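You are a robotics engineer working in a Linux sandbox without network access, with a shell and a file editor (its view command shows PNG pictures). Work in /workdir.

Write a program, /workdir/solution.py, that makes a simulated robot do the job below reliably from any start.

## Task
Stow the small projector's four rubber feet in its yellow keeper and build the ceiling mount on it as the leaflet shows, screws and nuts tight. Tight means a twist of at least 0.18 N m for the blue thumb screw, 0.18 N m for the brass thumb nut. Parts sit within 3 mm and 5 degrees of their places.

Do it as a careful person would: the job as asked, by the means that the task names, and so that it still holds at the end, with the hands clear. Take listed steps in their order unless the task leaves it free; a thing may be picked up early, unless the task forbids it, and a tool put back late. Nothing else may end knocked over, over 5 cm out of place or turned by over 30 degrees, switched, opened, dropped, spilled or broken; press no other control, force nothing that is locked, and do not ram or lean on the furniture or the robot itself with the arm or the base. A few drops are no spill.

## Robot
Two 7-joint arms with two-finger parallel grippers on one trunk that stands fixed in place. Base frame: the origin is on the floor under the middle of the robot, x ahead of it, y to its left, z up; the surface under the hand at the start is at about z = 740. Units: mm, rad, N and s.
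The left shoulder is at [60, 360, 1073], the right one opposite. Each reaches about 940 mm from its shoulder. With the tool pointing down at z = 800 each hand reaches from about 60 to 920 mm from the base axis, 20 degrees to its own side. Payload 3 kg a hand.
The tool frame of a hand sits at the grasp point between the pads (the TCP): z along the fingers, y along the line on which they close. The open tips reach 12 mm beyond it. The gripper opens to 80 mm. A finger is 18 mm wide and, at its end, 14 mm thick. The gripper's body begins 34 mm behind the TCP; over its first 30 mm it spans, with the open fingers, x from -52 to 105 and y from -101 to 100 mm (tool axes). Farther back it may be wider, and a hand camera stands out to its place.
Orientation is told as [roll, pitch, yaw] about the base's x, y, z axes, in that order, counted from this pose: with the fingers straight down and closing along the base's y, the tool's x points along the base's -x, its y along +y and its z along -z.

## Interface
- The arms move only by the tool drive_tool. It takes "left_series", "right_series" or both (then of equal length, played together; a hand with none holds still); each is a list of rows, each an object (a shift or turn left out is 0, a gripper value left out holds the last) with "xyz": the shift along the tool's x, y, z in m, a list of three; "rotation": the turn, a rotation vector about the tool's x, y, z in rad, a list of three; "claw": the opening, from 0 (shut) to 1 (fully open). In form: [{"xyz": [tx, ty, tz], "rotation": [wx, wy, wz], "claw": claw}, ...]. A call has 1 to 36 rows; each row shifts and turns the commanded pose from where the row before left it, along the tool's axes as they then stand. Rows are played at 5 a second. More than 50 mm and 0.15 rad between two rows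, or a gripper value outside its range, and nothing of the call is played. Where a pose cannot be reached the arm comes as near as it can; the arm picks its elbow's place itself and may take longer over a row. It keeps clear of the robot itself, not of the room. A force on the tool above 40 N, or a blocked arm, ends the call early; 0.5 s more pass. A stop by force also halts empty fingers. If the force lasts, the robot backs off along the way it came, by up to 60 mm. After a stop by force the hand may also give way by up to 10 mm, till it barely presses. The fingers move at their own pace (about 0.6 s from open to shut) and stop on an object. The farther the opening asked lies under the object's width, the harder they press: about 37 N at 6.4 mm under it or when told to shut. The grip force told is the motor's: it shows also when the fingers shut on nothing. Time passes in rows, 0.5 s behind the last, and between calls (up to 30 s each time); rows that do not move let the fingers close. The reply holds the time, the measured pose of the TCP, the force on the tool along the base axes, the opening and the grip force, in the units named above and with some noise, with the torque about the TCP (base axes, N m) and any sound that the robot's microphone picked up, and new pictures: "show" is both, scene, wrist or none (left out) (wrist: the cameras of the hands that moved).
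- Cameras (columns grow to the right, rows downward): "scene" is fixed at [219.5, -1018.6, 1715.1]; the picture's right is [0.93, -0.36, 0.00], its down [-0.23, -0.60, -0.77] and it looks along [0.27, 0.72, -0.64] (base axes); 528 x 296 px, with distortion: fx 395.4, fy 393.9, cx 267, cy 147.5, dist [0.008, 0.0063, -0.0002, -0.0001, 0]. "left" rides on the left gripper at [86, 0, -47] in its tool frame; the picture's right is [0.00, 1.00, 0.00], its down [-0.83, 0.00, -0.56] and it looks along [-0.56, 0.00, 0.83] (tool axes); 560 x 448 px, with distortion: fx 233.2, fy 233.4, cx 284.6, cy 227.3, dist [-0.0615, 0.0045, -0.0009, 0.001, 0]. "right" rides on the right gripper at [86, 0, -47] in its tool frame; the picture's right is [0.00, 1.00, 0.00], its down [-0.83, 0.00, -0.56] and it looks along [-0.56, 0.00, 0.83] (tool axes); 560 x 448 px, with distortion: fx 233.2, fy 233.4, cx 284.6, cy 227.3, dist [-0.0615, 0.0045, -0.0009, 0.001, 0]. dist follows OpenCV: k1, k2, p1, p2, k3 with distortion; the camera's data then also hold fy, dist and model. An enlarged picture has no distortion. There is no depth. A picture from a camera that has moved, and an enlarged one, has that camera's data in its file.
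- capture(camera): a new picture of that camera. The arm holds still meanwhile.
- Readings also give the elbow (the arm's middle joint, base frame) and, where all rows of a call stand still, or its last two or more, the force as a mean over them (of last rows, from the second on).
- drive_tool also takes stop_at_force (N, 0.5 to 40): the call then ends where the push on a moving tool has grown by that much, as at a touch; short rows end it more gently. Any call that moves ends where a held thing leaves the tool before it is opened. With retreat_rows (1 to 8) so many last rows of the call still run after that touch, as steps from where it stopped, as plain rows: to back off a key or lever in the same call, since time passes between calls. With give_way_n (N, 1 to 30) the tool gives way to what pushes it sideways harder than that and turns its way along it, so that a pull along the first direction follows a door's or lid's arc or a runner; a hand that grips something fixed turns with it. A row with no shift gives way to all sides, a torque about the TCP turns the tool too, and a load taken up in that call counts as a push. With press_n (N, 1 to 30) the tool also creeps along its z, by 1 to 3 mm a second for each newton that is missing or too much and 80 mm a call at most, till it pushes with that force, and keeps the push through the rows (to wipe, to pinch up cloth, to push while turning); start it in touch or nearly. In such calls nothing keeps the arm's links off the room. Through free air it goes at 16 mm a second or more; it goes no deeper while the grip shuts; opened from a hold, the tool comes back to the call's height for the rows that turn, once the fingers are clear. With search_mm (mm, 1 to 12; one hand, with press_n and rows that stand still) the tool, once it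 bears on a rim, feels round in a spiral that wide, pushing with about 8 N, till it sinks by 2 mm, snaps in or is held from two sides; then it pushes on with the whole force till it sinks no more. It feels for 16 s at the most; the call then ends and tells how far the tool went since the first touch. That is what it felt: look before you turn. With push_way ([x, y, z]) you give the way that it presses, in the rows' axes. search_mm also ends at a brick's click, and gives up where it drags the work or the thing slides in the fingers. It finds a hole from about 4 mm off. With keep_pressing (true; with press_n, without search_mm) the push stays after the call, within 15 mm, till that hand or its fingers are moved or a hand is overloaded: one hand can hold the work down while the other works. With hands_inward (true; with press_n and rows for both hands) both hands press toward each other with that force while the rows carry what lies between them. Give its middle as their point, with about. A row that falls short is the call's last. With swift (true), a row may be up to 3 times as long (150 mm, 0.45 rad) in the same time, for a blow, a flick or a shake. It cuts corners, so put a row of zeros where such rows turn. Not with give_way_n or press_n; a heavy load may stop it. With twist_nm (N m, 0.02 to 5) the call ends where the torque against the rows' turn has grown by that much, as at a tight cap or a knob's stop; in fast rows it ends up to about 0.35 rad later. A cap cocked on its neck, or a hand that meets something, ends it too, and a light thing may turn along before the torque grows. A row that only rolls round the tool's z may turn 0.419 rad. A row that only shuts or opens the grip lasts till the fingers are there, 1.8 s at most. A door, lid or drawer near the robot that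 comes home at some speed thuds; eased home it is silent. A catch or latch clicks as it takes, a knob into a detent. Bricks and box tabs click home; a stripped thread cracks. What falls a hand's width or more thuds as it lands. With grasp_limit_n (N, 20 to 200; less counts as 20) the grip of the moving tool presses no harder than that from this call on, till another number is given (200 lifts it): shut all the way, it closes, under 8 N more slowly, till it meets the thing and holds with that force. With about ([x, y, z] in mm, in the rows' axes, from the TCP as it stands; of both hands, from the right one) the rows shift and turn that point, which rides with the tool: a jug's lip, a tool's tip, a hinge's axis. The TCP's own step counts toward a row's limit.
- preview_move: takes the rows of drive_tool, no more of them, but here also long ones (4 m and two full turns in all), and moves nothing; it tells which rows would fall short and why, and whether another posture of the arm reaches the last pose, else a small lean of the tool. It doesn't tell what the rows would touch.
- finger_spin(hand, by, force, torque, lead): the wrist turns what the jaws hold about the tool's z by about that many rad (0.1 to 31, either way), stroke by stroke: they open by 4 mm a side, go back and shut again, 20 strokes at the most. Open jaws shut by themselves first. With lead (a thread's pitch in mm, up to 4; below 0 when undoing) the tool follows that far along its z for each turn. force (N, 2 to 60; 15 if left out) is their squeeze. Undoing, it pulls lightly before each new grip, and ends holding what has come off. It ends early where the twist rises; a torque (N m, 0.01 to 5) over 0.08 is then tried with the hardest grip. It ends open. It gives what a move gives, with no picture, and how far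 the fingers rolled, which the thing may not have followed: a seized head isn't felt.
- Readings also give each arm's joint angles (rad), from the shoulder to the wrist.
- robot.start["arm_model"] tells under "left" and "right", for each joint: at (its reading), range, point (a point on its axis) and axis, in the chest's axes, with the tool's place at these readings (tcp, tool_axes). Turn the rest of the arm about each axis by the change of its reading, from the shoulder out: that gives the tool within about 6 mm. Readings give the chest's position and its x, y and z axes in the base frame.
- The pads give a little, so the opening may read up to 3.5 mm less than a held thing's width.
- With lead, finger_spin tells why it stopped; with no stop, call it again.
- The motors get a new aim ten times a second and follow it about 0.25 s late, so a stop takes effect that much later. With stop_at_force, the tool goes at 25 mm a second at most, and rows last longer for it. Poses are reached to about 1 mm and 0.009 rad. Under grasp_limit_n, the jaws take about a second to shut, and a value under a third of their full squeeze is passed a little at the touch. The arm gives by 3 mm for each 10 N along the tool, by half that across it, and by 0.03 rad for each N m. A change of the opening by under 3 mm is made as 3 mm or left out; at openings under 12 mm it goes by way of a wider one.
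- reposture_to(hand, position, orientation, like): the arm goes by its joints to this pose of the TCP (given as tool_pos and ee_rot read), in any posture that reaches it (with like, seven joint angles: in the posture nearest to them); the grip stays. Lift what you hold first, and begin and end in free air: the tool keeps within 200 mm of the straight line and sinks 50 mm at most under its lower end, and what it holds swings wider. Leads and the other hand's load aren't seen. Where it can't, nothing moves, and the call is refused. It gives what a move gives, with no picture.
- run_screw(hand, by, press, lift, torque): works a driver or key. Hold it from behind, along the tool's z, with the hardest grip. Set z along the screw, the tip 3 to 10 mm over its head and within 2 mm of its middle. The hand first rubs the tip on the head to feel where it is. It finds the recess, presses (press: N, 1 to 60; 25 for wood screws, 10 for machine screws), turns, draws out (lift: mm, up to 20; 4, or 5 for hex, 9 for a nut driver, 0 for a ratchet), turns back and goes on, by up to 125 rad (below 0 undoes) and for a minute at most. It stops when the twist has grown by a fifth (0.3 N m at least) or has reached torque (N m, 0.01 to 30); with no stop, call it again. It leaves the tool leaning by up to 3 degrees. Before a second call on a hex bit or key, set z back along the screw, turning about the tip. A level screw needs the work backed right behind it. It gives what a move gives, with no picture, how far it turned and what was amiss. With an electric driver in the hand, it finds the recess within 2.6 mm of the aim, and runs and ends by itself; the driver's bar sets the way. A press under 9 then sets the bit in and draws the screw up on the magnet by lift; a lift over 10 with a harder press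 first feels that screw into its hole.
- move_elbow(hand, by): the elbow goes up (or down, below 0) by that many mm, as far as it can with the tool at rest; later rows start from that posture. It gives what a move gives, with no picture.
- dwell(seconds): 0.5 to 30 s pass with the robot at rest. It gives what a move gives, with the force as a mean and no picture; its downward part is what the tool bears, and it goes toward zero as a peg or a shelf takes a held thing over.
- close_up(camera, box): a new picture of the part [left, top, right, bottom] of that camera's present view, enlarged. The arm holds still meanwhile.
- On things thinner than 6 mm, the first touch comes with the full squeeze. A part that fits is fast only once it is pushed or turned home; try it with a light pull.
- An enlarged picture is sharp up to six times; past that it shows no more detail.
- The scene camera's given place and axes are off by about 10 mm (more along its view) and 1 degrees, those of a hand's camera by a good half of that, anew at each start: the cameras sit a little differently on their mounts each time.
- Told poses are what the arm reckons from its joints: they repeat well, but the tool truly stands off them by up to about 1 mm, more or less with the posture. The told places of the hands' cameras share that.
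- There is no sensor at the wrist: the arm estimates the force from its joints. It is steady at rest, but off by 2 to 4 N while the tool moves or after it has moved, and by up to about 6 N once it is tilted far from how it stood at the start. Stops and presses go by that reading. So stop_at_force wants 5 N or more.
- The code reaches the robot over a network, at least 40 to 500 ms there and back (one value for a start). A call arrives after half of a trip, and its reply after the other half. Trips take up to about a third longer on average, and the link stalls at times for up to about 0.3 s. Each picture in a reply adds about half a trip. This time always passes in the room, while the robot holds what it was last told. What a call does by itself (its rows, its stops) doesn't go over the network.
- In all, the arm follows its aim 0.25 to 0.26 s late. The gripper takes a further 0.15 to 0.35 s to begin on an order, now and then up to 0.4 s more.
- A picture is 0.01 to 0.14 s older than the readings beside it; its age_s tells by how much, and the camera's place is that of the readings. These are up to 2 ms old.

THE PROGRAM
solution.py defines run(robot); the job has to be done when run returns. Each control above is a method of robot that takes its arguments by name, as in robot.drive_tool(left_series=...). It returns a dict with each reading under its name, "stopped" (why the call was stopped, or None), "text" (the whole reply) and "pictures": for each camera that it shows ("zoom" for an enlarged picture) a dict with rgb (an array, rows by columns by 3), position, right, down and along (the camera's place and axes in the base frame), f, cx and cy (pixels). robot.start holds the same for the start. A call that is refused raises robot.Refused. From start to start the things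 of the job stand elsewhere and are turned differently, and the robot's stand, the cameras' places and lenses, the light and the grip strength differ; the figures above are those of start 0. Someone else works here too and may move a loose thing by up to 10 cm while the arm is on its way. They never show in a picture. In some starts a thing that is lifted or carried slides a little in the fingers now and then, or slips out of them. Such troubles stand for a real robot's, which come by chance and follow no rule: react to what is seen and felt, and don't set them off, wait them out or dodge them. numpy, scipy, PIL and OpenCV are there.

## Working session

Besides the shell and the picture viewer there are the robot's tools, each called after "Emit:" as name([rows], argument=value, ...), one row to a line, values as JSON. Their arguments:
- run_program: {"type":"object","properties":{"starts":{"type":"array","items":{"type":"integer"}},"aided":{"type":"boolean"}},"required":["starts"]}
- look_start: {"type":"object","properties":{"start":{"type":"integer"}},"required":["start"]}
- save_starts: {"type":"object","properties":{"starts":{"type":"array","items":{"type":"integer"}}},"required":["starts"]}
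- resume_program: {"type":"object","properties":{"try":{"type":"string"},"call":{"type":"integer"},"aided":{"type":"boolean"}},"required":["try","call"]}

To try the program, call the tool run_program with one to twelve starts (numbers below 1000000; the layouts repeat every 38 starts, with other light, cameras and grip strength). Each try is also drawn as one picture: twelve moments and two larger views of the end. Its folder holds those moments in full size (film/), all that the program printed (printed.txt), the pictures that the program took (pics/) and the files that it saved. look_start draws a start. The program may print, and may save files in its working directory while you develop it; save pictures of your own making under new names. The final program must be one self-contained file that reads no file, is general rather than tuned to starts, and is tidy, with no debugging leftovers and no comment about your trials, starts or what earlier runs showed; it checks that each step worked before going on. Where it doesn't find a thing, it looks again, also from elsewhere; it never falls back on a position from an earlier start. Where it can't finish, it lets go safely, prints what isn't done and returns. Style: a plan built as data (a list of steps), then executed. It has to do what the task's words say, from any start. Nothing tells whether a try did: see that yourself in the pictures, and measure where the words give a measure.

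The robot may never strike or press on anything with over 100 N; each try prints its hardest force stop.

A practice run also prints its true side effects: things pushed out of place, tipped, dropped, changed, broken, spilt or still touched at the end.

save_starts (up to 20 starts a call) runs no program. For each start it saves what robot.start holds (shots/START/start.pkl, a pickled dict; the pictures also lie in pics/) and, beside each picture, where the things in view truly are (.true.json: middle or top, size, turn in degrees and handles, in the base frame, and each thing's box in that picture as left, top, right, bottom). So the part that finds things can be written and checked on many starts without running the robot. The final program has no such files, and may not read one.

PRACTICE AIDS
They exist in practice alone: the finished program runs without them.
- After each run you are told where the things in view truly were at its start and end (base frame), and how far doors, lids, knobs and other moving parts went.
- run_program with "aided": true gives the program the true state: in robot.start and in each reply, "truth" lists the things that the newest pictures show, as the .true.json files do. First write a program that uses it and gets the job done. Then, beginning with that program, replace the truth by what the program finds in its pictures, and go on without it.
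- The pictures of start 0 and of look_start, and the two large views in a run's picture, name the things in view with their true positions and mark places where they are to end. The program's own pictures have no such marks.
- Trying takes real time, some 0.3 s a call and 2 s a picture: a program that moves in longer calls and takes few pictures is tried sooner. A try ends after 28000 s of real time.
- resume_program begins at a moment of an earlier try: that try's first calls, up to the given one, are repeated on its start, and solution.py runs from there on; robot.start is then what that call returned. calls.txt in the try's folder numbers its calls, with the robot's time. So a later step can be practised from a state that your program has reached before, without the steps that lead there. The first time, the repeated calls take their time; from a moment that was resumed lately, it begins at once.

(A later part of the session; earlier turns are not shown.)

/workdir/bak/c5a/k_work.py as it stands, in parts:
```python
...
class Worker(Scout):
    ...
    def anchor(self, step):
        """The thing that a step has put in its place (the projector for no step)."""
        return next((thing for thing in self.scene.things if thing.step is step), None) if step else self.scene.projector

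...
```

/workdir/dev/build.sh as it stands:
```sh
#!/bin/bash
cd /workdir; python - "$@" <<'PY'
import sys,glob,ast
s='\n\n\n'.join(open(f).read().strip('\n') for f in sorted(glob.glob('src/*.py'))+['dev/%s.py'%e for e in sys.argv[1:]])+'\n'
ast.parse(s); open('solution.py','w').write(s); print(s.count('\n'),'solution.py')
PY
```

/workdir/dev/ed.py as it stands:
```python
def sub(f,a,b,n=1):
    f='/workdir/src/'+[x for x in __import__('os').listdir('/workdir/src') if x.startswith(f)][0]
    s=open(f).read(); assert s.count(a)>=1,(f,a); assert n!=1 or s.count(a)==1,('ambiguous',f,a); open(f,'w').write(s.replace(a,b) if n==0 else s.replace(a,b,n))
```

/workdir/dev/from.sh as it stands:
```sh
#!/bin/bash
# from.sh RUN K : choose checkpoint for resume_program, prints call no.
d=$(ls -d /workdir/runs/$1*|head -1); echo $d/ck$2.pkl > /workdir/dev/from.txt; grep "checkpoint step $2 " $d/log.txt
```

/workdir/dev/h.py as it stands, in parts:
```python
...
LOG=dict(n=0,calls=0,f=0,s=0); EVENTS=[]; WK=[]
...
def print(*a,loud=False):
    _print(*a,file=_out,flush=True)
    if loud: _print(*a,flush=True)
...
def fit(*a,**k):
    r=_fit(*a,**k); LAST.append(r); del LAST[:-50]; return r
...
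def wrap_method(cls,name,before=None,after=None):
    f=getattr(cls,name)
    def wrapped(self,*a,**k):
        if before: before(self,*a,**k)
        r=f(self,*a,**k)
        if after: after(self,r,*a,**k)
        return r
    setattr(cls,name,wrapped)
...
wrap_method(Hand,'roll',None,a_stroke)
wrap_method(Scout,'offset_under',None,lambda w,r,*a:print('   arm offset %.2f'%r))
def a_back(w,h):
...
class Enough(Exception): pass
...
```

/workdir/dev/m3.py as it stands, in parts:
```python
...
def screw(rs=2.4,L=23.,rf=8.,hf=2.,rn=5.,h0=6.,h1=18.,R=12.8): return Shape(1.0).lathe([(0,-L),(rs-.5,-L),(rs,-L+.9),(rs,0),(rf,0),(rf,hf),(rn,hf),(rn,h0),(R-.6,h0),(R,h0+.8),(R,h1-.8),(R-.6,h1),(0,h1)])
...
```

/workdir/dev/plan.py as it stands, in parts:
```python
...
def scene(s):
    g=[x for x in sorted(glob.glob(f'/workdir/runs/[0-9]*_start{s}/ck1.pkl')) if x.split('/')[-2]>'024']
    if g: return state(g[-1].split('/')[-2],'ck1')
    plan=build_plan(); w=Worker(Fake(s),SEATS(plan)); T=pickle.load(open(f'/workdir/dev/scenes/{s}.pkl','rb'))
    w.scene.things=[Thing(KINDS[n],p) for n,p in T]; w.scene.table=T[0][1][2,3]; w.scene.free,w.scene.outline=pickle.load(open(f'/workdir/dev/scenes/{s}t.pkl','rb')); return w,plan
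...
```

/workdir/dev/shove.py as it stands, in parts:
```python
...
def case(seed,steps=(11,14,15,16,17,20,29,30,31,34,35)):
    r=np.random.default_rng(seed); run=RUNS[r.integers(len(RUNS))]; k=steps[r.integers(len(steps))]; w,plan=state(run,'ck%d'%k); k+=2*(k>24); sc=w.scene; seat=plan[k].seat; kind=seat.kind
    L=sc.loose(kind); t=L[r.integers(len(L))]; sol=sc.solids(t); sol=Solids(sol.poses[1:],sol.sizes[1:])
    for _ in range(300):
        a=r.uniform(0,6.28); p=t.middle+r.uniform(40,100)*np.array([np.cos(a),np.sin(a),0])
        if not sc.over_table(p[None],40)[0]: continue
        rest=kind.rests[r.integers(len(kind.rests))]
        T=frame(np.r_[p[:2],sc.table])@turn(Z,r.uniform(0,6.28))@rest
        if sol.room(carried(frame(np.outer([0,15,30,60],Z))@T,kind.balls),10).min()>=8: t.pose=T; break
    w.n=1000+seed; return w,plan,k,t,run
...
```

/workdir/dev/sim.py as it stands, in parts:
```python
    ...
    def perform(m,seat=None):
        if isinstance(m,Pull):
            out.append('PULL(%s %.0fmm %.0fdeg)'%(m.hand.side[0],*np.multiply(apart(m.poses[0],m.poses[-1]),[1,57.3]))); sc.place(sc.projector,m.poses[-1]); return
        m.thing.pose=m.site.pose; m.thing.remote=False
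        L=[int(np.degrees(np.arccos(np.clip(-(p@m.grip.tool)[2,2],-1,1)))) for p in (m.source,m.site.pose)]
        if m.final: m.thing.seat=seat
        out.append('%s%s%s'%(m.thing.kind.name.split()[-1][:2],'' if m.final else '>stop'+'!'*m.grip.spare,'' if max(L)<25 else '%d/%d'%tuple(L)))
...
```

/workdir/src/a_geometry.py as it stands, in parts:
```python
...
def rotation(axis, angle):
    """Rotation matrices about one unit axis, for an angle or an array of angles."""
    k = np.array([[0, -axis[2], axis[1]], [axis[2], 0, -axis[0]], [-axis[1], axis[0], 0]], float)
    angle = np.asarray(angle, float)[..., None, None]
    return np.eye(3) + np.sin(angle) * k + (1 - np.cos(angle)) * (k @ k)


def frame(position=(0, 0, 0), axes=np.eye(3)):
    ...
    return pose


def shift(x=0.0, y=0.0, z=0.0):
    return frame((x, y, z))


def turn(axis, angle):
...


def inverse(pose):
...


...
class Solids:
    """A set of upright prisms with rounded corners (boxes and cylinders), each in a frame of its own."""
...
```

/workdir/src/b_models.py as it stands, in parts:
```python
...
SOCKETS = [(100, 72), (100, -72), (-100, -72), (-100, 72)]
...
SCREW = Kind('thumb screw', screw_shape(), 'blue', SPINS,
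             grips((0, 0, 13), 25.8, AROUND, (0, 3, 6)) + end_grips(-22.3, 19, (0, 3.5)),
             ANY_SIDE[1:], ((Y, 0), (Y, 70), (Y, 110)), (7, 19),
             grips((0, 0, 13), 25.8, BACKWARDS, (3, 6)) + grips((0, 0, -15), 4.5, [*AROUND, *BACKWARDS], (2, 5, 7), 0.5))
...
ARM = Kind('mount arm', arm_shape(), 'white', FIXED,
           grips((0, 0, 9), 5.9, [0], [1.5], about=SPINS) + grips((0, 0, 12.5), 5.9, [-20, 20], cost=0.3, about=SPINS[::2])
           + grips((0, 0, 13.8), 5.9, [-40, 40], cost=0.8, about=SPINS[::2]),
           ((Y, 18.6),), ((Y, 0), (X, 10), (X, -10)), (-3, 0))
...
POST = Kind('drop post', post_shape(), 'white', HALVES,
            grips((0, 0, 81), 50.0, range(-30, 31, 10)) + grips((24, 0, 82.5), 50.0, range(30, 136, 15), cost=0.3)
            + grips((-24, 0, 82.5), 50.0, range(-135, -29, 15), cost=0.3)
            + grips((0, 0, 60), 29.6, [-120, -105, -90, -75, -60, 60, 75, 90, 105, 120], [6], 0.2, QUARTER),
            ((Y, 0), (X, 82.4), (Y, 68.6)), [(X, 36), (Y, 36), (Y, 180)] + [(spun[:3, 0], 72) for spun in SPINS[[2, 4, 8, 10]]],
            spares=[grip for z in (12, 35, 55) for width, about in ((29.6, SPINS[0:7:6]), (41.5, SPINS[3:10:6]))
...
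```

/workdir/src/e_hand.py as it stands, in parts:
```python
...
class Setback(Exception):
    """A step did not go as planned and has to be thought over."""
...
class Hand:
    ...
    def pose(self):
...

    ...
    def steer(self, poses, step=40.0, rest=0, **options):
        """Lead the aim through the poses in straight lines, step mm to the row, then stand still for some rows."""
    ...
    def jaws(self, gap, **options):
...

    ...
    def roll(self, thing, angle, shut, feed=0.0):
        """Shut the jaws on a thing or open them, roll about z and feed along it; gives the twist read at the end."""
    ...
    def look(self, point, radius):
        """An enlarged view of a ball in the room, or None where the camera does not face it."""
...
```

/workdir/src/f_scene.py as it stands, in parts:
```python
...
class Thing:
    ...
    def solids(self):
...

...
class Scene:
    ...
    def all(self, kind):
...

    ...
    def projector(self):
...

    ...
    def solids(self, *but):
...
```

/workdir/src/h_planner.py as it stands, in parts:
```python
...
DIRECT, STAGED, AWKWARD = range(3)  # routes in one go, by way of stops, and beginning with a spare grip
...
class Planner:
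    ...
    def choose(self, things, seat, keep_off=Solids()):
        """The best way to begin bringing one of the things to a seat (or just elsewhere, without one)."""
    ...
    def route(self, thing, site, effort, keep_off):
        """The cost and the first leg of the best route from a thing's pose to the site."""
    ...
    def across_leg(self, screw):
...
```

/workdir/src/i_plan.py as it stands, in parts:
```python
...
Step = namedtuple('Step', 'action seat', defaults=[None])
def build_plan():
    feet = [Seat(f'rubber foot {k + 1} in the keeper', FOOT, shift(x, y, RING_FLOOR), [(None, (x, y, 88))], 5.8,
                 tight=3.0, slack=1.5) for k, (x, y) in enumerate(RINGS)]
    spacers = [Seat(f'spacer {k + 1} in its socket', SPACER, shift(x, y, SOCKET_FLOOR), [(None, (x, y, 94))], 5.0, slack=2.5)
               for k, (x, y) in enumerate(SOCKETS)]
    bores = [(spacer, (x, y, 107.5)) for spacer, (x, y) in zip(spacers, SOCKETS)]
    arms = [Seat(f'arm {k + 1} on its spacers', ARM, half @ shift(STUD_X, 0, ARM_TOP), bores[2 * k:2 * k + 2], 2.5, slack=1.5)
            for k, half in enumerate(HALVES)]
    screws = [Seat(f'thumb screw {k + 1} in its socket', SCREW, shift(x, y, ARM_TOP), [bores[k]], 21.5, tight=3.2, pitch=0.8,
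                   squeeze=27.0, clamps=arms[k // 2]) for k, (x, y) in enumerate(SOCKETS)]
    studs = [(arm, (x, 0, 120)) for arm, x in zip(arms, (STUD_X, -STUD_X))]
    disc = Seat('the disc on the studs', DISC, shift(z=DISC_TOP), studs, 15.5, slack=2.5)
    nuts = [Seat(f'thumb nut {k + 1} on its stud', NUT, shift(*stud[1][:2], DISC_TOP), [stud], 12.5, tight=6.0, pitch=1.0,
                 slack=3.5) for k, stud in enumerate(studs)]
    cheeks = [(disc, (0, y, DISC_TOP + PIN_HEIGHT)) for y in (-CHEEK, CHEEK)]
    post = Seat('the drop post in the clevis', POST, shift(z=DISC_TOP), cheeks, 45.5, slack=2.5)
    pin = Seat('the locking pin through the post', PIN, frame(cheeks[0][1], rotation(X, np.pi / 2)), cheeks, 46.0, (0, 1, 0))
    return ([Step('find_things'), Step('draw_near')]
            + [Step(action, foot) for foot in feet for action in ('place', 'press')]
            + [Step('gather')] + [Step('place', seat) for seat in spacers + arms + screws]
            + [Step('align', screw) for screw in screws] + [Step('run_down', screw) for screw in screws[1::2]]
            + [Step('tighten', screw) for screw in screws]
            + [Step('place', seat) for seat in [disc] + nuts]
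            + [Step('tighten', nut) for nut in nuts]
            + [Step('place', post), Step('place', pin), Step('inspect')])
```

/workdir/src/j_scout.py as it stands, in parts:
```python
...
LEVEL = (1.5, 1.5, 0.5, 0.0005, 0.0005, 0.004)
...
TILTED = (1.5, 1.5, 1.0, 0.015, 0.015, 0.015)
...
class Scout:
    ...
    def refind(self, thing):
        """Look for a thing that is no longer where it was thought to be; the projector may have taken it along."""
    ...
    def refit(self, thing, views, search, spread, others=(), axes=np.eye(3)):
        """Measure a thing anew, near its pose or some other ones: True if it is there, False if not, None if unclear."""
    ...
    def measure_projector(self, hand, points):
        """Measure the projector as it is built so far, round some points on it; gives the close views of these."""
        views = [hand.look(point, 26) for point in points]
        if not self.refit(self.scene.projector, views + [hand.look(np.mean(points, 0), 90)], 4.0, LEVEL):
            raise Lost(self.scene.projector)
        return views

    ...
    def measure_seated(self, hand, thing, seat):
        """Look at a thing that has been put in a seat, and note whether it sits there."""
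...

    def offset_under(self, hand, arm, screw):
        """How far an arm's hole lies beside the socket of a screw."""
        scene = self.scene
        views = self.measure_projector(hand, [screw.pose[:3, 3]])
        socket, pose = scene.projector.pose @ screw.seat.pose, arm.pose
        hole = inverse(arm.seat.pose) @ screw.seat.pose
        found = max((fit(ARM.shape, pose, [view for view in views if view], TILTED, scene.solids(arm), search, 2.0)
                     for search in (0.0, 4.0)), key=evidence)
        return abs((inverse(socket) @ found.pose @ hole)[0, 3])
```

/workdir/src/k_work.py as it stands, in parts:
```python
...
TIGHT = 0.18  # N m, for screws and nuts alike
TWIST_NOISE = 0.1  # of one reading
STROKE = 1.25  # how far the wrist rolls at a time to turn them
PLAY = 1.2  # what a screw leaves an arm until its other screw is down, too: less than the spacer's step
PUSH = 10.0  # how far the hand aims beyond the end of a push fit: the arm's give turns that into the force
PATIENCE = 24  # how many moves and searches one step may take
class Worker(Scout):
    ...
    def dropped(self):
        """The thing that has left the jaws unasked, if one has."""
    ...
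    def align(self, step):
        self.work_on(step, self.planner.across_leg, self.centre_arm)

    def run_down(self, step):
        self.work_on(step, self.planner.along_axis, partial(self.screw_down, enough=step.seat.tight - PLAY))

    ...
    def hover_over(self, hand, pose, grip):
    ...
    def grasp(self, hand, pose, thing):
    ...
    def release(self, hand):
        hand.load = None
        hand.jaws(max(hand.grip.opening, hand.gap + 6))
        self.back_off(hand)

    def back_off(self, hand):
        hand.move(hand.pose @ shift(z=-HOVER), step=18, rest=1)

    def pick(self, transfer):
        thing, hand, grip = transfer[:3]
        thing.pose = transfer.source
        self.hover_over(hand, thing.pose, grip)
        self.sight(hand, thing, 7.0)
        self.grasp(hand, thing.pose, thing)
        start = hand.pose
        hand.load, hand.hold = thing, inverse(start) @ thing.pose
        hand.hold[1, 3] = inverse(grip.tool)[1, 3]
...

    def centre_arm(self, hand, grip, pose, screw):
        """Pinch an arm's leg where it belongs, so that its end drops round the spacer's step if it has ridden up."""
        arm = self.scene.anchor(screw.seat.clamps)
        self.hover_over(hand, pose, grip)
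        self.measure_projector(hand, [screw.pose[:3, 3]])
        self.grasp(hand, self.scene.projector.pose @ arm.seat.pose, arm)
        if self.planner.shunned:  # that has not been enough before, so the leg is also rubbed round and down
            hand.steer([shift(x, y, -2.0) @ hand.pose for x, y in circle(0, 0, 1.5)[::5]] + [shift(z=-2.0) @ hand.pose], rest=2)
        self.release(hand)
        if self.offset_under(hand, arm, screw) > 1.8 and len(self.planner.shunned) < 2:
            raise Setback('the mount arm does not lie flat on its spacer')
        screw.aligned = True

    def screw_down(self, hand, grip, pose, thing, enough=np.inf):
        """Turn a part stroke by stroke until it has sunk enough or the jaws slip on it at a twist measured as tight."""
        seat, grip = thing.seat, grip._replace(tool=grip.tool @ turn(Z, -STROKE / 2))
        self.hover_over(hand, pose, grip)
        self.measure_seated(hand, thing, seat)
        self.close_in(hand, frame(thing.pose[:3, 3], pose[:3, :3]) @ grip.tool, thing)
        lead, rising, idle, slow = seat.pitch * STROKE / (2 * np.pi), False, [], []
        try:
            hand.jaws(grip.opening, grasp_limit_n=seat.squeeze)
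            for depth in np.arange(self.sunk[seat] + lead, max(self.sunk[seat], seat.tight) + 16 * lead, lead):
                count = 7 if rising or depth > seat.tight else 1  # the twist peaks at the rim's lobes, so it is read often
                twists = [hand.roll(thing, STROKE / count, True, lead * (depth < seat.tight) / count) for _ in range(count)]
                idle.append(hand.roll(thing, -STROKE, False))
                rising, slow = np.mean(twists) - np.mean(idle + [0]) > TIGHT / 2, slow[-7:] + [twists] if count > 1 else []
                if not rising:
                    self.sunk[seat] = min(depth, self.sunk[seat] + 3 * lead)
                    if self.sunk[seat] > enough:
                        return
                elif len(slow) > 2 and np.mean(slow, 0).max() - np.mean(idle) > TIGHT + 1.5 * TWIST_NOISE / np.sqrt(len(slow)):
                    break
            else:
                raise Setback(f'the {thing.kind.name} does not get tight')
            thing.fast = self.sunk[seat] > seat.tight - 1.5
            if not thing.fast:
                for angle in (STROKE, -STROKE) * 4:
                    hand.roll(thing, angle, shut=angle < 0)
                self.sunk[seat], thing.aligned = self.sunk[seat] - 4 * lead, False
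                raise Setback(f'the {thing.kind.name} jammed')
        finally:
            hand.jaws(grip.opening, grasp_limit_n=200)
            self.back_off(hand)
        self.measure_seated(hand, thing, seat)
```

```bash
cd /workdir && cat > dev/t.py <<'E'
exec(open('/workdir/dev/ed.py').read())
import re
s=open('/workdir/src/j_scout.py').read(); i=s.index('    def offset_under')
s=s[:i]+'''    def rise_under(self, hand, arm, screw):
        """How far an arm's end lies above its place under a screw; the projector is measured without the arm for this."""
        scene, seat, arm.seat = self.scene, arm.seat, None
        try:
            views = [view for view in self.measure_projector(hand, [screw.pose[:3, 3]]) if view]
            views += filter(None, [hand.look(screw.pose[:3, 3], 90)])
        finally:
            arm.seat = seat
        place, hole = scene.projector.pose @ seat.pose, inverse(seat.pose) @ screw.seat.pose
        found = max((fit(ARM.shape, place, views, TILTED, scene.solids(arm), search, 2.0) for search in (0.0, 4.0)), key=evidence)
        return ((found.pose - place) @ hole)[2, 3]
'''
s=s.replace('''        """Measure the projector as it is built so far, round some points on it; gives the close views of these."""
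        views = [hand.look(point, 26) for point in points]
        if not self.refit(self.scene.projector, views + [hand.look(np.mean(points, 0), 90)], 4.0, LEVEL):
''','''        """Measure the projector as it is built so far; gives the views, a close one of each point and a wide one."""
        views = [hand.look(point, 26) for point in points] + [hand.look(np.mean(points, 0), 90)]
        if not self.refit(self.scene.projector, views, 4.0, LEVEL):
''').replace('''            views += filter(None, [hand.look(screw.pose[:3, 3], 90)])
''','')
open('/workdir/src/j_scout.py','w').write(s)
s=open('/workdir/src/k_work.py').read(); i=s.index('    def centre_arm'); j=s.index('    def screw_down')
s=s[:i]+'''    def bed_arm(self, hand, grip, pose, screw):
        """Where an arm's end has ridden up on the spacer's step, rub it round and down by its leg so that it drops back."""
        arm = self.scene.anchor(screw.seat.clamps)
        self.hover_over(hand, pose, grip)
        if self.rise_under(hand, arm, screw) > 1.9 or self.planner.shunned:
            self.grasp(hand, self.scene.projector.pose @ arm.seat.pose, arm)
            spiral = [rotation(Z, k * np.pi / 5) @ [min(k / 4, 2.8, (32 - k) / 4), 0, -3.5] for k in range(33)]
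            hand.steer(frame(spiral) @ hand.pose, rest=2)
            self.release(hand)
            if self.rise_under(hand, arm, screw) > 2.3 and len(self.planner.shunned) < 3:
                raise Setback('the mount arm does not lie flat on its spacer')
        screw.aligned = True

'''+s[j:]
s=s.replace('self.centre_arm','self.bed_arm')
open('/workdir/src/k_work.py','w').write(s)
sub('k','''                for angle in (STROKE, -STROKE) * 4:
                    hand.roll(thing, angle, shut=angle < 0)
                self.sunk[seat], thing.aligned = self.sunk[seat] - 4 * lead, False
                raise Setback(f'the {thing.kind.name} jammed')
''','''                self.unscrew(hand, thing)
                raise Setback(f'the {thing.kind.name} jammed')
''')
sub('k','''            self.back_off(hand)
        self.measure_seated(hand, thing, seat)
''','''            self.back_off(hand)
        self.measure_seated(hand, thing, seat)

    def unscrew(self, hand, thing):
        """Undo a jammed part with the hardest grip; what it clamps then has to be bedded anew at both ends."""
        seat = thing.seat
        hand.jaws(hand.grip.opening, grasp_limit_n=200)
        for angle in (STROKE, -STROKE) * (6 + int(self.sunk[seat] / seat.pitch * 2 * np.pi / STROKE)):
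            hand.roll(thing, angle, shut=angle < 0)
        self.sunk[seat] = 0.0
        for other in self.scene.all(thing.kind):
            other.aligned = other.aligned and other.seat.clamps is not seat.clamps
''')
sub('k','''partial(self.screw_down, enough=step.seat.tight - PLAY))''','''partial(self.screw_down, lightly=True))''')
sub('k','''    def screw_down(self, hand, grip, pose, thing, enough=np.inf):
        """Turn a part stroke by stroke until it has sunk enough or the jaws slip on it at a twist measured as tight."""
''','''    def screw_down(self, hand, grip, pose, thing, lightly=False):
        """Turn a part stroke by stroke: lightly until some play is left, else until the jaws slip at a twist that is tight."""
''')
sub('k','grasp_limit_n=seat.squeeze)','grasp_limit_n=20 if lightly else seat.squeeze)')
sub('k','''                    if self.sunk[seat] > enough:
''','''                    if lightly and self.sunk[seat] > seat.tight - PLAY:
''')
sub('i','''            + [Step('align', screw) for screw in screws] + [Step('run_down', screw) for screw in screws[1::2]]
            + [Step('tighten', screw) for screw in screws]
''','''            + [Step(action, screw) for action in ('align', 'run_down', 'tighten') for screw in screws]
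''')
E
python dev/t.py; sed -n '/def screw_down/,$p' src/k_work.py
sed -i "s/wrap_method(Scout,'offset_under',None,lambda w,r,\*a:print('   arm offset %.2f'%r))/wrap_method(Scout,'rise_under',None,lambda w,r,*a:print('   arm rise %.2f'%r))/" dev/h.py; sed -i 's/k+=2\*(k>24)/k+=4*(k>24)/' dev/shove.py
```

```text
    def screw_down(self, hand, grip, pose, thing, lightly=False):
        """Turn a part stroke by stroke: lightly until some play is left, else until the jaws slip at a twist that is tight."""
        seat, grip = thing.seat, grip._replace(tool=grip.tool @ turn(Z, -STROKE / 2))
        self.hover_over(hand, pose, grip)
        self.measure_seated(hand, thing, seat)
        self.close_in(hand, frame(thing.pose[:3, 3], pose[:3, :3]) @ grip.tool, thing)
        lead, rising, idle, slow = seat.pitch * STROKE / (2 * np.pi), False, [], []
        try:
            hand.jaws(grip.opening, grasp_limit_n=20 if lightly else seat.squeeze)
            for depth in np.arange(self.sunk[seat] + lead, max(self.sunk[seat], seat.tight) + 16 * lead, lead):
                count = 7 if rising or depth > seat.tight else 1  # the twist peaks at the rim's lobes, so it is read often
                twists = [hand.roll(thing, STROKE / count, True, lead * (depth < seat.tight) / count) for _ in range(count)]
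                idle.append(hand.roll(thing, -STROKE, False))
                rising, slow = np.mean(twists) - np.mean(idle + [0]) > TIGHT / 2, slow[-7:] + [twists] if count > 1 else []
                if not rising:
                    self.sunk[seat] = min(depth, self.sunk[seat] + 3 * lead)
                    if lightly and self.sunk[seat] > seat.tight - PLAY:
                        return
                elif len(slow) > 2 and np.mean(slow, 0).max() - np.mean(idle) > TIGHT + 1.5 * TWIST_NOISE / np.sqrt(len(slow)):
                    break
            else:
                raise Setback(f'the {thing.kind.name} does not get tight')
            thing.fast = self.sunk[seat] > seat.tight - 1.5
            if not thing.fast:
                self.unscrew(hand, thing)
                raise Setback(f'the {thing.kind.name} jammed')
        finally:
            hand.jaws(grip.opening, grasp_limit_n=200)
            self.back_off(hand)
        self.measure_seated(hand, thing, seat)

    def unscrew(self, hand, thing):
        """Undo a jammed part with the hardest grip; what it clamps then has to be bedded anew at both ends."""
        seat = thing.seat
        hand.jaws(hand.grip.opening, grasp_limit_n=200)
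        for angle in (STROKE, -STROKE) * (6 + int(self.sunk[seat] / seat.pitch * 2 * np.pi / STROKE)):
            hand.roll(thing, angle, shut=angle < 0)
        self.sunk[seat] = 0.0
        for other in self.scene.all(thing.kind):
            other.aligned = other.aligned and other.seat.clamps is not seat.clamps
```

```bash
cd /workdir && cat > dev/t.py <<'E'
exec(open('/workdir/dev/ed.py').read())
sub('k','''                rising, slow = np.mean(twists) - np.mean(idle + [0]) > TIGHT / 2, slow[-7:] + [twists] if count > 1 else []
''','''                rising, slow = np.mean(twists) - np.mean(idle + [0]) > TIGHT / 2, slow[-7:] + [twists] if count > 1 else []
                wanted = 0 if lightly else TIGHT
''')
sub('k','''np.mean(idle) > TIGHT + 1.5 * TWIST_NOISE / np.sqrt(len(slow)):''','''np.mean(idle) > wanted + 1.5 * TWIST_NOISE / np.sqrt(len(slow)):''')
sub('k','''                wanted = 0 if lightly else TIGHT
''','')
sub('k','''        lead, rising, idle, slow = seat.pitch * STROKE / (2 * np.pi), False, [], []
''','''        lead, wanted = seat.pitch * STROKE / (2 * np.pi), 0 if lightly else TIGHT
        rising, idle, slow = False, [], []
''')
sub('k','thing.fast = self.sunk[seat] > seat.tight - 1.5','thing.fast = not lightly and self.sunk[seat] > seat.tight - 1.5')
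sub('k','''            other.aligned = other.aligned and other.seat.clamps is not seat.clamps
''','''            if other.seat and other.seat.clamps is seat.clamps:
                other.aligned = False
''')
E
python dev/t.py; cat > dev/x8.py <<'E'
def truth_arms(h): return ' '.join('%s/%.1f'%(np.array(t['centre']),t['tilt']) for t in h.readings.get('truth',[]) if t['name']=='mount arm')
def pop(w,n,r,both):
    seat=w.seats[10+n]; screw=w.scene.anchor(seat); arm=w.scene.anchor(seat.clamps); hand,grip,pose=w.planner.across_leg(screw)
    w.hover_over(hand,pose,grip); w.rise_under(hand,arm,screw); w.grasp(hand,w.scene.projector.pose@arm.seat.pose,arm)
    P=w.scene.projector.pose; other=P@w.seats[10+(n^1)].pose; d=np.sign(SOCKETS[n][1]); s=r.choice([-1,1]); y=r.uniform(-1,1); start=hand.pose
    if both: a=r.uniform(0,6.28); up=shift(z=3.4); side=shift(2.3*np.cos(a),2.3*np.sin(a))
    else: up=other@turn(X,d*3.4/144)@inverse(other); side=other@shift(y=y)@turn(Z,s*2.6/144)@inverse(other)
    hand.steer([up@start,side@up@start,shift(z=-.6)@side@up@start],step=1.0,rest=2); w.release(hand)
    return hand,arm,screw
def HOOK(w,k,plan):
    if k==21 and not LOG.get('x'):
        LOG['x']=1; r=np.random.default_rng(1)
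        for i,n in enumerate([1,1,0,2,3,1,0,2,3]):
            print('TRIAL',i,n); screw=w.scene.anchor(w.seats[10+n])
            if i: pop(w,n,r,i>4)
            del w.planner.shunned[:]
            for j in range(3):
                try: w.align(plan[21+n]); break
                except Setback as e: print('   setback',e)
            print('   truth',*[truth_arms(h) for h in w.hands[:1]])
            if i>4: del w.planner.shunned[:]; w.align(plan[21+(n^1)])
        print('TRIAL jam'); pop(w,0,r,False)
        for t in w.scene.all(SCREW): t.aligned=True
        del w.planner.shunned[:]; raise Setback('experiment over')
    if k==25: globals()['MAXTRIES']=3
def a_rise(w,r,h,*a): print('     truth',truth_arms(h))
wrap_method(Scout,'rise_under',None,a_rise)
LASTSTEP=31
E
bash dev/build.sh h x8; bash dev/from.sh 048_start76 21; python - <<'E'
exec(open('/workdir/dev/env.py').read())
print([s.seat.name for s in build_plan() if s.action=='place'][10:14],[(k,s.action) for k,s in enumerate(build_plan())][20:])
E
```

```text
2782 solution.py
== checkpoint step 21 call 500 t 604.6 cpu 70
['thumb screw 1 in its socket', 'thumb screw 2 in its socket', 'thumb screw 3 in its socket', 'thumb screw 4 in its socket'] [(20, 'place'), (21, 'align'), (22, 'align'), (23, 'align'), (24, 'align'), (25, 'run_down'), (26, 'run_down'), (27, 'run_down'), (28, 'run_down'), (29, 'tighten'), (30, 'tighten'), (31, 'tighten'), (32, 'tighten'), (33, 'place'), (34, 'place'), (35, 'place'), (36, 'tighten'), (37, 'tighten'), (38, 'place'), (39, 'place'), (40, 'inspect')]
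```

Emit:
resume_program(try="048_start76", call=500, aided=true)

```text
start 76: the program ran to its end; ended at 1285 s after 492 calls; force stops 0; side effects: none; picture: runs/051_start76/film.png
truly, at the start (base frame, mm): small projector middle [672.0, 15.0, 787.0], turned -179.0 degrees; rubber foot middle [772.0, 78.0, 838.0], turned -179.0 degrees; rubber foot middle [773.0, -66.0, 838.0], turned -179.0 degrees; rubber foot middle [572.0, 75.0, 838.0], turned -179.0 degrees; rubber foot middle [573.0, -69.0, 838.0], turned -179.0 degrees; white spacer middle [596.0, -439.0, 749.0], turned -167.0 degrees; white spacer middle [614.0, -403.0, 749.0], turned -74.0 degrees; white spacer middle [580.0, -153.0, 749.0], turned 43.0 degrees; white spacer middle [472.0, 47.0, 749.0], turned 77.0 degrees; mount arm middle [633.0, 389.0, 752.0], turned 80.0 degrees; mount arm middle [621.0, 210.0, 758.0], turned -83.0 degrees; mount disc middle [771.0, -322.0, 764.0], turned 5.0 degrees; drop post middle [794.0, 316.0, 784.0], turned -68.0 degrees; red locking pin middle [551.0, -337.0, 764.0], turned -90.0 degrees; blue thumb screw middle [478.0, -122.0, 753.0], turned -24.0 degrees; blue thumb screw middle [457.0, -67.0, 753.0], turned 94.0 degrees
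truly, at the end (base frame, mm): small projector middle [672.0, 15.0, 787.0], turned -179.0 degrees; rubber foot middle [652.0, 87.0, 831.0], turned -164.0 degrees; rubber foot middle [616.0, 86.0, 831.0], turned 167.0 degrees; rubber foot middle [724.0, 87.0, 831.0], turned -149.0 degrees; rubber foot middle [688.0, 87.0, 831.0], turned -134.0 degrees; white spacer middle [573.0, -69.0, 838.0], turned -134.0 degrees; white spacer middle [571.0, 75.0, 838.0], turned -44.0 degrees; white spacer middle [773.0, -67.0, 838.0], turned 0.0 degrees; white spacer middle [771.0, 77.0, 838.0], turned 2.0 degrees; mount arm middle [751.0, 4.0, 846.0], turned 1.0 degrees; mount arm middle [593.0, 4.0, 846.0], turned -179.0 degrees; mount disc middle [771.0, -322.0, 764.0], turned 5.0 degrees; drop post middle [794.0, 316.0, 784.0], turned -68.0 degrees; red locking pin middle [551.0, -337.0, 764.0], turned -90.0 degrees; blue thumb screw middle [773.0, -67.0, 847.0], turned 57.0 degrees; blue thumb screw middle [771.0, 77.0, 847.0], turned -140.0 degrees
ENOUGH at 31 t 1285 cpu 12 | 21:mount arm does not lie flat on its spacer (1 events)
```

```bash
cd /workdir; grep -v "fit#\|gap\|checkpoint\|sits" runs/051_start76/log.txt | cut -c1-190
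```

```text
STEP 21 align thumb screw 1 in its socket
TRIAL 0 1
STEP 22 align thumb screw 2 in its socket
   arm rise 3.02
     truth [751.   6. 846.]/0.0 [596.   2. 847.]/2.0
   arm rise 1.87
     truth [751.   6. 846.]/0.0 [595.   2. 846.]/0.0
   truth [751.   6. 846.]/0.0 [595.   2. 846.]/0.0
TRIAL 1 1
   arm rise 1.91
     truth [751.   6. 846.]/0.0 [595.   2. 846.]/0.0
   arm rise 2.73
     truth [751.   6. 846.]/0.0 [596.   1. 847.]/2.0
   arm rise 2.87
     truth [751.   6. 846.]/0.0 [597.   2. 847.]/2.0
   setback the mount arm does not lie flat on its spacer
   arm rise 3.13
     truth [751.   6. 846.]/0.0 [597.   2. 847.]/2.0
   arm rise 1.41
     truth [751.   6. 846.]/0.0 [596.   2. 846.]/0.0
   truth [751.   6. 846.]/0.0 [596.   2. 846.]/0.0
TRIAL 2 0
   arm rise 0.42
     truth [751.   6. 846.]/0.0 [596.   2. 846.]/0.0
STEP 21 align thumb screw 1 in its socket
   arm rise 2.77
     truth [751.   6. 846.]/0.0 [596.   4. 847.]/2.0
   arm rise 0.77
     truth [751.   6. 846.]/0.0 [595.   5. 846.]/0.0
   truth [751.   6. 846.]/0.0 [595.   5. 846.]/0.0
TRIAL 3 2
   arm rise 1.02
     truth [751.   6. 846.]/0.0 [595.   5. 846.]/0.0
STEP 23 align thumb screw 3 in its socket
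   arm rise 2.82
     truth [749.   7. 847.]/2.0 [595.   5. 846.]/0.0
   arm rise 0.30
     truth [751.   5. 846.]/0.0 [595.   5. 846.]/0.0
   truth [751.   5. 846.]/0.0 [595.   5. 846.]/0.0
TRIAL 4 3
   arm rise 0.75
     truth [751.   5. 846.]/0.0 [595.   5. 846.]/0.0
STEP 24 align thumb screw 4 in its socket
   arm rise 2.61
     truth [752.   4. 847.]/2.0 [595.   5. 846.]/0.0
   arm rise 0.68
     truth [752.   5. 846.]/0.0 [595.   5. 846.]/0.0
   truth [752.   5. 846.]/0.0 [595.   5. 846.]/0.0
TRIAL 5 1
   arm rise 0.84
     truth [752.   5. 846.]/0.0 [595.   5. 846.]/0.0
STEP 22 align thumb screw 2 in its socket
   arm rise 2.82
     truth [752.   5. 846.]/0.0 [592.   4. 848.]/3.0
   arm rise 0.53
     truth [752.   5. 846.]/0.0 [595.   5. 847.]/2.0
   truth [752.   5. 846.]/0.0 [595.   5. 847.]/2.0
STEP 21 align thumb screw 1 in its socket
   arm rise 2.98
     truth [752.   5. 846.]/0.0 [595.   5. 847.]/2.0
   arm rise 2.58
     truth [752.   5. 846.]/0.0 [596.   5. 847.]/2.0
 SETBACK sb1 call 652: the mount arm does not lie flat on its spacer @ b_step>HOOK>align>bed_arm
STEP 25 run_down thumb screw 1 in its socket
   strokes 13 11/-7 *0/-4 -14/4 5/4 -2/0 -18/-1 0/5 13/19 *-5/11 16/8 *-2/-8 20/1 *-7/-8 [-1.2  0.7  2. ]
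STEP 26 run_down thumb screw 2 in its socket
   strokes 13 14/-4 *-4/-25 -8/7 12/-4 *-5/-5 -19/-11 6/-1 *4/2 *0/-14 0/8 -2/-1 -6/-15 -14/-7 [0.1 0.7 1.5]
STEP 27 run_down thumb screw 3 in its socket
   strokes 13 -12/-14 -4/7 -8/2 3/-11 -3/2 -10/-10 0/3 -15/-2 0/-2 7/1 *-7/0 4/9 -4/-3 [ 0.6  0.  -2.5]
STEP 28 run_down thumb screw 4 in its socket
   strokes 13 12/2 *0/-4 0/3 -7/4 -9/-1 7/5 1/-2 -5/5 -16/-5 -4/-10 3/0 -2/-11 -3/-12 [-0.3 -0.5  0.7]
STEP 29 tighten thumb screw 1 in its socket
   strokes 10 11/-15 *0/8 -6/-3 8/-6 *1/-8 -8/-9 10/0 *19/0 *22/1 *27/6 [0.3 1.5 0.9]
STEP 30 tighten thumb screw 2 in its socket
   strokes 10 28/15 *-3/-1 9/1 6/-10 -7/6 -8/-4 17/-4 *23/-4 *24/6 *31/-10 [-0.9  2.7  2.5]
ENOUGH at 31 t 1285 cpu 12 | 21:mount arm does not lie flat on its spacer (1 events)
```

```bash
cd /workdir && cat > dev/t.py <<'E'
exec(open('/workdir/dev/ed.py').read())
sub('k','screw) > 1.9 or','screw) > RAISED or'); sub('k','screw) > 2.3 and','screw) > RAISED and')
sub('k',"""PLAY = 1.2  # what a screw leaves an arm until its other screw is down, too: less than the spacer's step
""","""RAISED = 2.2  # an arm's end that is seen so far above its place lies on the spacer's step
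PLAY = 1.2  # what the screws leave the arms until all four are down
""")
E
python dev/t.py; cat > dev/x8.py <<'E'
def HOOK(w,k,plan):
    if k==21 and not LOG.get('skipped'):      # leave a popped arm as it is, so that the recovery is exercised
        LOG['skipped']=1
        for t in w.scene.all(SCREW): t.aligned=True
    if k==1:
        post=w.scene.all(POST)[0]; G,S=POST.grips,POST.spares
        for width in (14,11,14):
            POST.grips=[g._replace(cost=99) for g in G]; POST.spares=[g for g in S if g.width==width]
            r=w.planner.route(post,None,AWKWARD,Solids()); POST.grips,POST.spares=G,S
            try: w.perform(r[0][1]); print('moved',width,post.middle,loud=True)
            except Setback as e:
                lost=w.dropped() or e.thing; print('setback',width,e,loud=True)
                if w.held:
                    try: w.perform(w.planner.choose(w.held,None))
                    except Setback as e: lost=w.dropped() or e.thing; print('again',e,loud=True)
                if lost: w.refind(lost)
            post=w.scene.all(POST)[0]
        raise Enough()
LASTSTEP=27; MAXEVENTS=5
E
bash dev/build.sh h x8; cp -r src bak/c14b
```

```text
2774 solution.py
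```

Emit:
resume_program(try="048_start76", call=500)

```text
start 76: the program ran to its end; ended at 903 s after 218 calls; force stops 0; side effects: none; picture: runs/052_start76/film.png
truly, at the start (base frame, mm): small projector middle [672.0, 15.0, 787.0], turned -179.0 degrees; rubber foot middle [772.0, 78.0, 838.0], turned -179.0 degrees; rubber foot middle [773.0, -66.0, 838.0], turned -179.0 degrees; rubber foot middle [572.0, 75.0, 838.0], turned -179.0 degrees; rubber foot middle [573.0, -69.0, 838.0], turned -179.0 degrees; white spacer middle [596.0, -439.0, 749.0], turned -167.0 degrees; white spacer middle [614.0, -403.0, 749.0], turned -74.0 degrees; white spacer middle [580.0, -153.0, 749.0], turned 43.0 degrees; white spacer middle [472.0, 47.0, 749.0], turned 77.0 degrees; mount arm middle [633.0, 389.0, 752.0], turned 80.0 degrees; mount arm middle [621.0, 210.0, 758.0], turned -83.0 degrees; mount disc middle [771.0, -322.0, 764.0], turned 5.0 degrees; drop post middle [794.0, 316.0, 784.0], turned -68.0 degrees; red locking pin middle [551.0, -337.0, 764.0], turned -90.0 degrees; blue thumb screw middle [478.0, -122.0, 753.0], turned -24.0 degrees; blue thumb screw middle [457.0, -67.0, 753.0], turned 94.0 degrees
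truly, at the end (base frame, mm): small projector middle [672.0, 15.0, 787.0], turned -179.0 degrees; rubber foot middle [652.0, 87.0, 831.0], turned -164.0 degrees; rubber foot middle [616.0, 86.0, 831.0], turned 167.0 degrees; rubber foot middle [724.0, 88.0, 831.0], turned -149.0 degrees; rubber foot middle [689.0, 87.0, 831.0], turned -134.0 degrees; white spacer middle [573.0, -69.0, 838.0], turned -134.0 degrees; white spacer middle [571.0, 75.0, 838.0], turned -44.0 degrees; white spacer middle [773.0, -66.0, 838.0], turned 8.0 degrees; white spacer middle [771.0, 77.0, 838.0], turned 4.0 degrees; mount arm middle [751.0, 6.0, 846.0], turned 1.0 degrees; mount arm middle [594.0, 4.0, 846.0], turned -179.0 degrees; mount disc middle [771.0, -322.0, 764.0], turned 5.0 degrees; drop post middle [794.0, 316.0, 784.0], turned -68.0 degrees; red locking pin middle [551.0, -337.0, 764.0], turned -90.0 degrees; blue thumb screw middle [773.0, -66.0, 849.0], turned -91.0 degrees; blue thumb screw middle [771.0, 78.0, 849.0], turned 72.0 degrees
ENOUGH at 27 t 902 cpu 4 | 26:thumb screw jammed (1 events)
```

Emit:
run_program(starts=[23,33])

```text
start 23: the program ran to its end; ended at 410 s after 287 calls; force stops 0; side effects: none; picture: runs/053_start23/film.png
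truly, at the start (base frame, mm): small projector middle [497.0, 110.0, 787.0], turned -4.0 degrees; rubber foot middle [393.0, 56.0, 838.0], turned -4.0 degrees; rubber foot middle [403.0, 199.0, 838.0], turned -4.0 degrees; rubber foot middle [592.0, 42.0, 838.0], turned -4.0 degrees; rubber foot middle [602.0, 186.0, 838.0], turned -4.0 degrees; white spacer middle [795.0, -270.0, 749.0], turned -49.0 degrees; white spacer middle [601.0, -99.0, 757.0], turned -154.0 degrees; white spacer middle [665.0, -353.0, 749.0], turned 87.0 degrees; white spacer middle [716.0, -303.0, 749.0], turned -77.0 degrees; mount arm middle [618.0, 385.0, 764.0], turned 80.0 degrees; mount arm middle [605.0, 314.0, 764.0], turned -100.0 degrees; mount disc middle [775.0, -153.0, 764.0], turned -90.0 degrees; drop post middle [744.0, 146.0, 784.0], turned -167.0 degrees; red locking pin middle [551.0, -237.0, 764.0], turned -90.0 degrees; blue thumb screw middle [717.0, 39.0, 753.0], turned -35.0 degrees; blue thumb screw middle [666.0, -257.0, 760.0], turned -77.0 degrees
truly, at the end (base frame, mm): small projector middle [497.0, 110.0, 787.0], turned -4.0 degrees; rubber foot middle [393.0, 56.0, 838.0], turned -4.0 degrees; rubber foot middle [403.0, 199.0, 838.0], turned -4.0 degrees; rubber foot middle [592.0, 42.0, 838.0], turned -4.0 degrees; rubber foot middle [602.0, 186.0, 838.0], turned -4.0 degrees; white spacer middle [795.0, -270.0, 749.0], turned -49.0 degrees; white spacer middle [601.0, -99.0, 757.0], turned -154.0 degrees; white spacer middle [665.0, -353.0, 749.0], turned 87.0 degrees; white spacer middle [716.0, -303.0, 749.0], turned -77.0 degrees; mount arm middle [618.0, 385.0, 764.0], turned 80.0 degrees; mount arm middle [605.0, 314.0, 764.0], turned -100.0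 degrees; mount disc middle [775.0, -153.0, 764.0], turned -90.0 degrees; drop post middle [335.0, -75.0, 784.0], turned 59.0 degrees; red locking pin middle [551.0, -237.0, 764.0], turned -90.0 degrees; blue thumb screw middle [717.0, 39.0, 753.0], turned -35.0 degrees; blue thumb screw middle [666.0, -257.0, 760.0], turned -77.0 degrees
moved 14 [334.46 -74.65 784.08]
moved 11 [335.16 -74.48 784.1 ]
moved 14 [334.69 -74.79 784.13]
ENOUGH at 1 t 410 cpu 75 |  (0 events)

start 33: the program ran to its end; ended at 257 s after 173 calls; force stops 0; side effects: none; picture: runs/053_start33/film.png
truly, at the start (base frame, mm): small projector middle [639.0, -20.0, 787.0], turned -90.0 degrees; rubber foot middle [578.0, 80.0, 838.0], turned -90.0 degrees; rubber foot middle [722.0, 80.0, 838.0], turned -90.0 degrees; rubber foot middle [578.0, -120.0, 838.0], turned -90.0 degrees; rubber foot middle [722.0, -120.0, 838.0], turned -90.0 degrees; white spacer middle [730.0, -239.0, 749.0], turned 148.0 degrees; white spacer middle [677.0, -308.0, 749.0], turned 94.0 degrees; white spacer middle [689.0, -391.0, 749.0], turned -35.0 degrees; white spacer middle [422.0, -34.0, 749.0], turned 128.0 degrees; mount arm middle [468.0, 318.0, 758.0], turned -65.0 degrees; mount arm middle [478.0, 185.0, 764.0], turned -102.0 degrees; mount disc middle [832.0, -348.0, 764.0], turned -92.0 degrees; drop post middle [832.0, 335.0, 784.0], turned 89.0 degrees; red locking pin middle [551.0, -337.0, 764.0], turned -90.0 degrees; blue thumb screw middle [670.0, -183.0, 753.0], turned 148.0 degrees; blue thumb screw middle [476.0, -92.0, 753.0], turned 83.0 degrees
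truly, at the end (base frame, mm): small projector middle [639.0, -20.0, 787.0], turned -90.0 degrees; rubber foot middle [578.0, 80.0, 838.0], turned -90.0 degrees; rubber foot middle [722.0, 80.0, 838.0], turned -90.0 degrees; rubber foot middle [578.0, -120.0, 838.0], turned -90.0 degrees; rubber foot middle [722.0, -120.0, 838.0], turned -90.0 degrees; white spacer middle [730.0, -239.0, 749.0], turned 148.0 degrees; white spacer middle [677.0, -308.0, 749.0], turned 94.0 degrees; white spacer middle [689.0, -391.0, 749.0], turned -35.0 degrees; white spacer middle [422.0, -34.0, 749.0], turned 128.0 degrees; mount arm middle [468.0, 318.0, 758.0], turned -65.0 degrees; mount arm middle [478.0, 185.0, 764.0], turned -102.0 degrees; mount disc middle [832.0, -348.0, 764.0], turned -92.0 degrees; drop post middle [425.0, 61.0, 784.0], turned 90.0 degrees; red locking pin middle [551.0, -337.0, 764.0], turned -90.0 degrees; blue thumb screw middle [670.0, -183.0, 753.0], turned 148.0 degrees; blue thumb screw middle [476.0, -92.0, 753.0], turned 83.0 degrees
moved 14 [425.37  59.99 783.82]
moved 11 [425.26  60.1  783.88]
moved 14 [424.33  60.04 783.91]
ENOUGH at 1 t 257 cpu 42 |  (0 events)
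```

```bash
cd /workdir; grep -v "fit#\|gap\|checkpoint\|sits" runs/052_start76/log.txt | cut -c1-230; grep -h "find#.*drop post" runs/043_start23/log.txt runs/043_start33/log.txt runs/045_start49/log.txt runs/053*/log.txt| cut -c1-120; grep -h -B3 "transfer drop post" runs/043_start23/log.txt runs/043_start33/log.txt | cut -c1-140 | head -20; grep -A5 "transfer drop" runs/053_start33/log.txt | cut -c1-140 | head -24
```

```text
STEP 21 align thumb screw 1 in its socket
   arm rise 0.88
STEP 25 run_down thumb screw 1 in its socket
   strokes 13 11/-16 *-10/-9 -2/-5 8/-1 *12/-13 *-1/-5 -13/-16 -3/20 9/1 *0/5 -4/-24 -11/21 1/24 [0.2 0.4 1.4]
STEP 26 run_down thumb screw 2 in its socket
   strokes 19 4/2 6/-4 0/-7 12/9 *5/7 14/-2 *19/3 *15/11 *14/-7 -31/7 27/-11 -3/-13 -8/4 0/11 -2/6 1/-2 -21/0 -6/8 -9/23 [-0.7  2.1  1.5]
 SETBACK sb1 call 643: the thumb screw jammed @ run_down>screw_down
STEP 21 align thumb screw 1 in its socket
   arm rise 1.26
   arm rise 0.85
STEP 22 align thumb screw 2 in its socket
   arm rise 1.15
STEP 26 run_down thumb screw 2 in its socket
   strokes 13 *12/-2 *0/-8 0/10 2/3 -17/6 9/-11 *1/-19 -4/3 3/3 18/-10 *1/-6 -10/-5 -2/1 [0.3 1.2 1.1]
ENOUGH at 27 t 902 cpu 4 | 26:thumb screw jammed (1 events)
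  find#4 drop post x1 60v 3s 0.83(743,145,783 0°)
  find#13 drop post x1 4v 2s 0.82(792,89,760 82°)
  find#4 drop post x1 60v 11s 0.38(842,604,831 16°) 0.31(841,336,782 14°)
  find#12 drop post x1 4v 2s 0.06(921,529,859 65°)
  find#13 drop post x1 4v 1s 0.75(876,294,759 82°)
  find#4 drop post x1 60v 4s 0.72(825,403,759 82°)
  find#4 drop post x1 60v 4s 0.83(743,145,783 0°)
  find#4 drop post x1 60v 4s 0.86(833,334,783 0°)
== checkpoint step 34 call 1503 t 2223.0 cpu 69
STEP 34 place the drop post in the clevis
   sits False out -134.60 aside 297.57 angle 82.5
 transfer drop post left [792.  90. 760.] -> [496. 120. 851.] final lean [7, 90] w 29.6  cpu 69
--
== checkpoint step 34 call 1469 t 2274.2 cpu 103
STEP 34 place the drop post in the clevis
   sits False out -134.33 aside 343.81 angle 96.3
 transfer drop post left [877. 294. 760.] -> [463.  82. 754.] STOP lean [37, 37] w 29.6  cpu 104
--
   lowered NO TOUCH [ 0.07 -0.26  0.18] [-3.   0.7  3.1]
  fit#214 sight drop post ok sup 0.97 n 216 d [ 0.06 -0.09 -0.03] rot 0.8
   sits False out -134.24 aside 264.13 angle 87.1
 transfer drop post right [425.  60. 760.] -> [684.   9. 850.] final lean [8, 89] w 29.6  cpu 104
 transfer drop post left [833. 334. 783.] -> [425.  60. 740.] STOP lean [0, 0] w 50.0  cpu 39
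  fit#1 sight drop post ok sup 0.98 n 214 d [-0.63 -0.09  0.28] rot 0.3
   gap 49.8 grip 37.0
  fit#2 measure_hold drop post ok sup 0.93 n 269 d [-0.06  0.26  0.42] rot 0.1
  fit#3 measure_hold drop post UNCLEAR sup 0.24/0.31 n 256 d [ 0.18 -0.7  -2.29] rot 1.3
   lowered touch [0.52 0.08 5.47] [-0.1  0.6 -0.4]
--
 transfer drop post left [425.  60. 784.] -> [425.  60. 740.] STOP lean [0, 0] w 50.0  cpu 41
  fit#5 sight drop post ok sup 0.97 n 214 d [ 0.14  0.23 -0.06] rot 0.1
   gap 49.8 grip 36.5
  fit#6 measure_hold drop post ok sup 0.94 n 269 d [ 0.09 -0.24  0.05] rot 0.1
  fit#7 measure_hold drop post ok sup 0.93 n 269 d [ 0.05 -0.    0.01] rot 0.0
   lowered touch [ 0.05 -0.17  0.71] [-0.4  0.4 -0.4]
--
 transfer drop post left [425.  60. 784.] -> [425.  60. 740.] STOP lean [0, 0] w 50.0  cpu 42
  fit#9 sight drop post ok sup 0.98 n 214 d [-0.18  0.04  0.06] rot 0.0
   gap 49.8 grip 36.8
  fit#10 measure_hold drop post ok sup 0.94 n 269 d [ 0.24 -0.25  0.02] rot 0.3
  fit#11 measure_hold drop post ok sup 0.92 n 269 d [ 0.05 -0.02 -0.01] rot 0.0
   lowered touch [-0.81  0.39  0.44] [-0.6  0.6  1.5]
```

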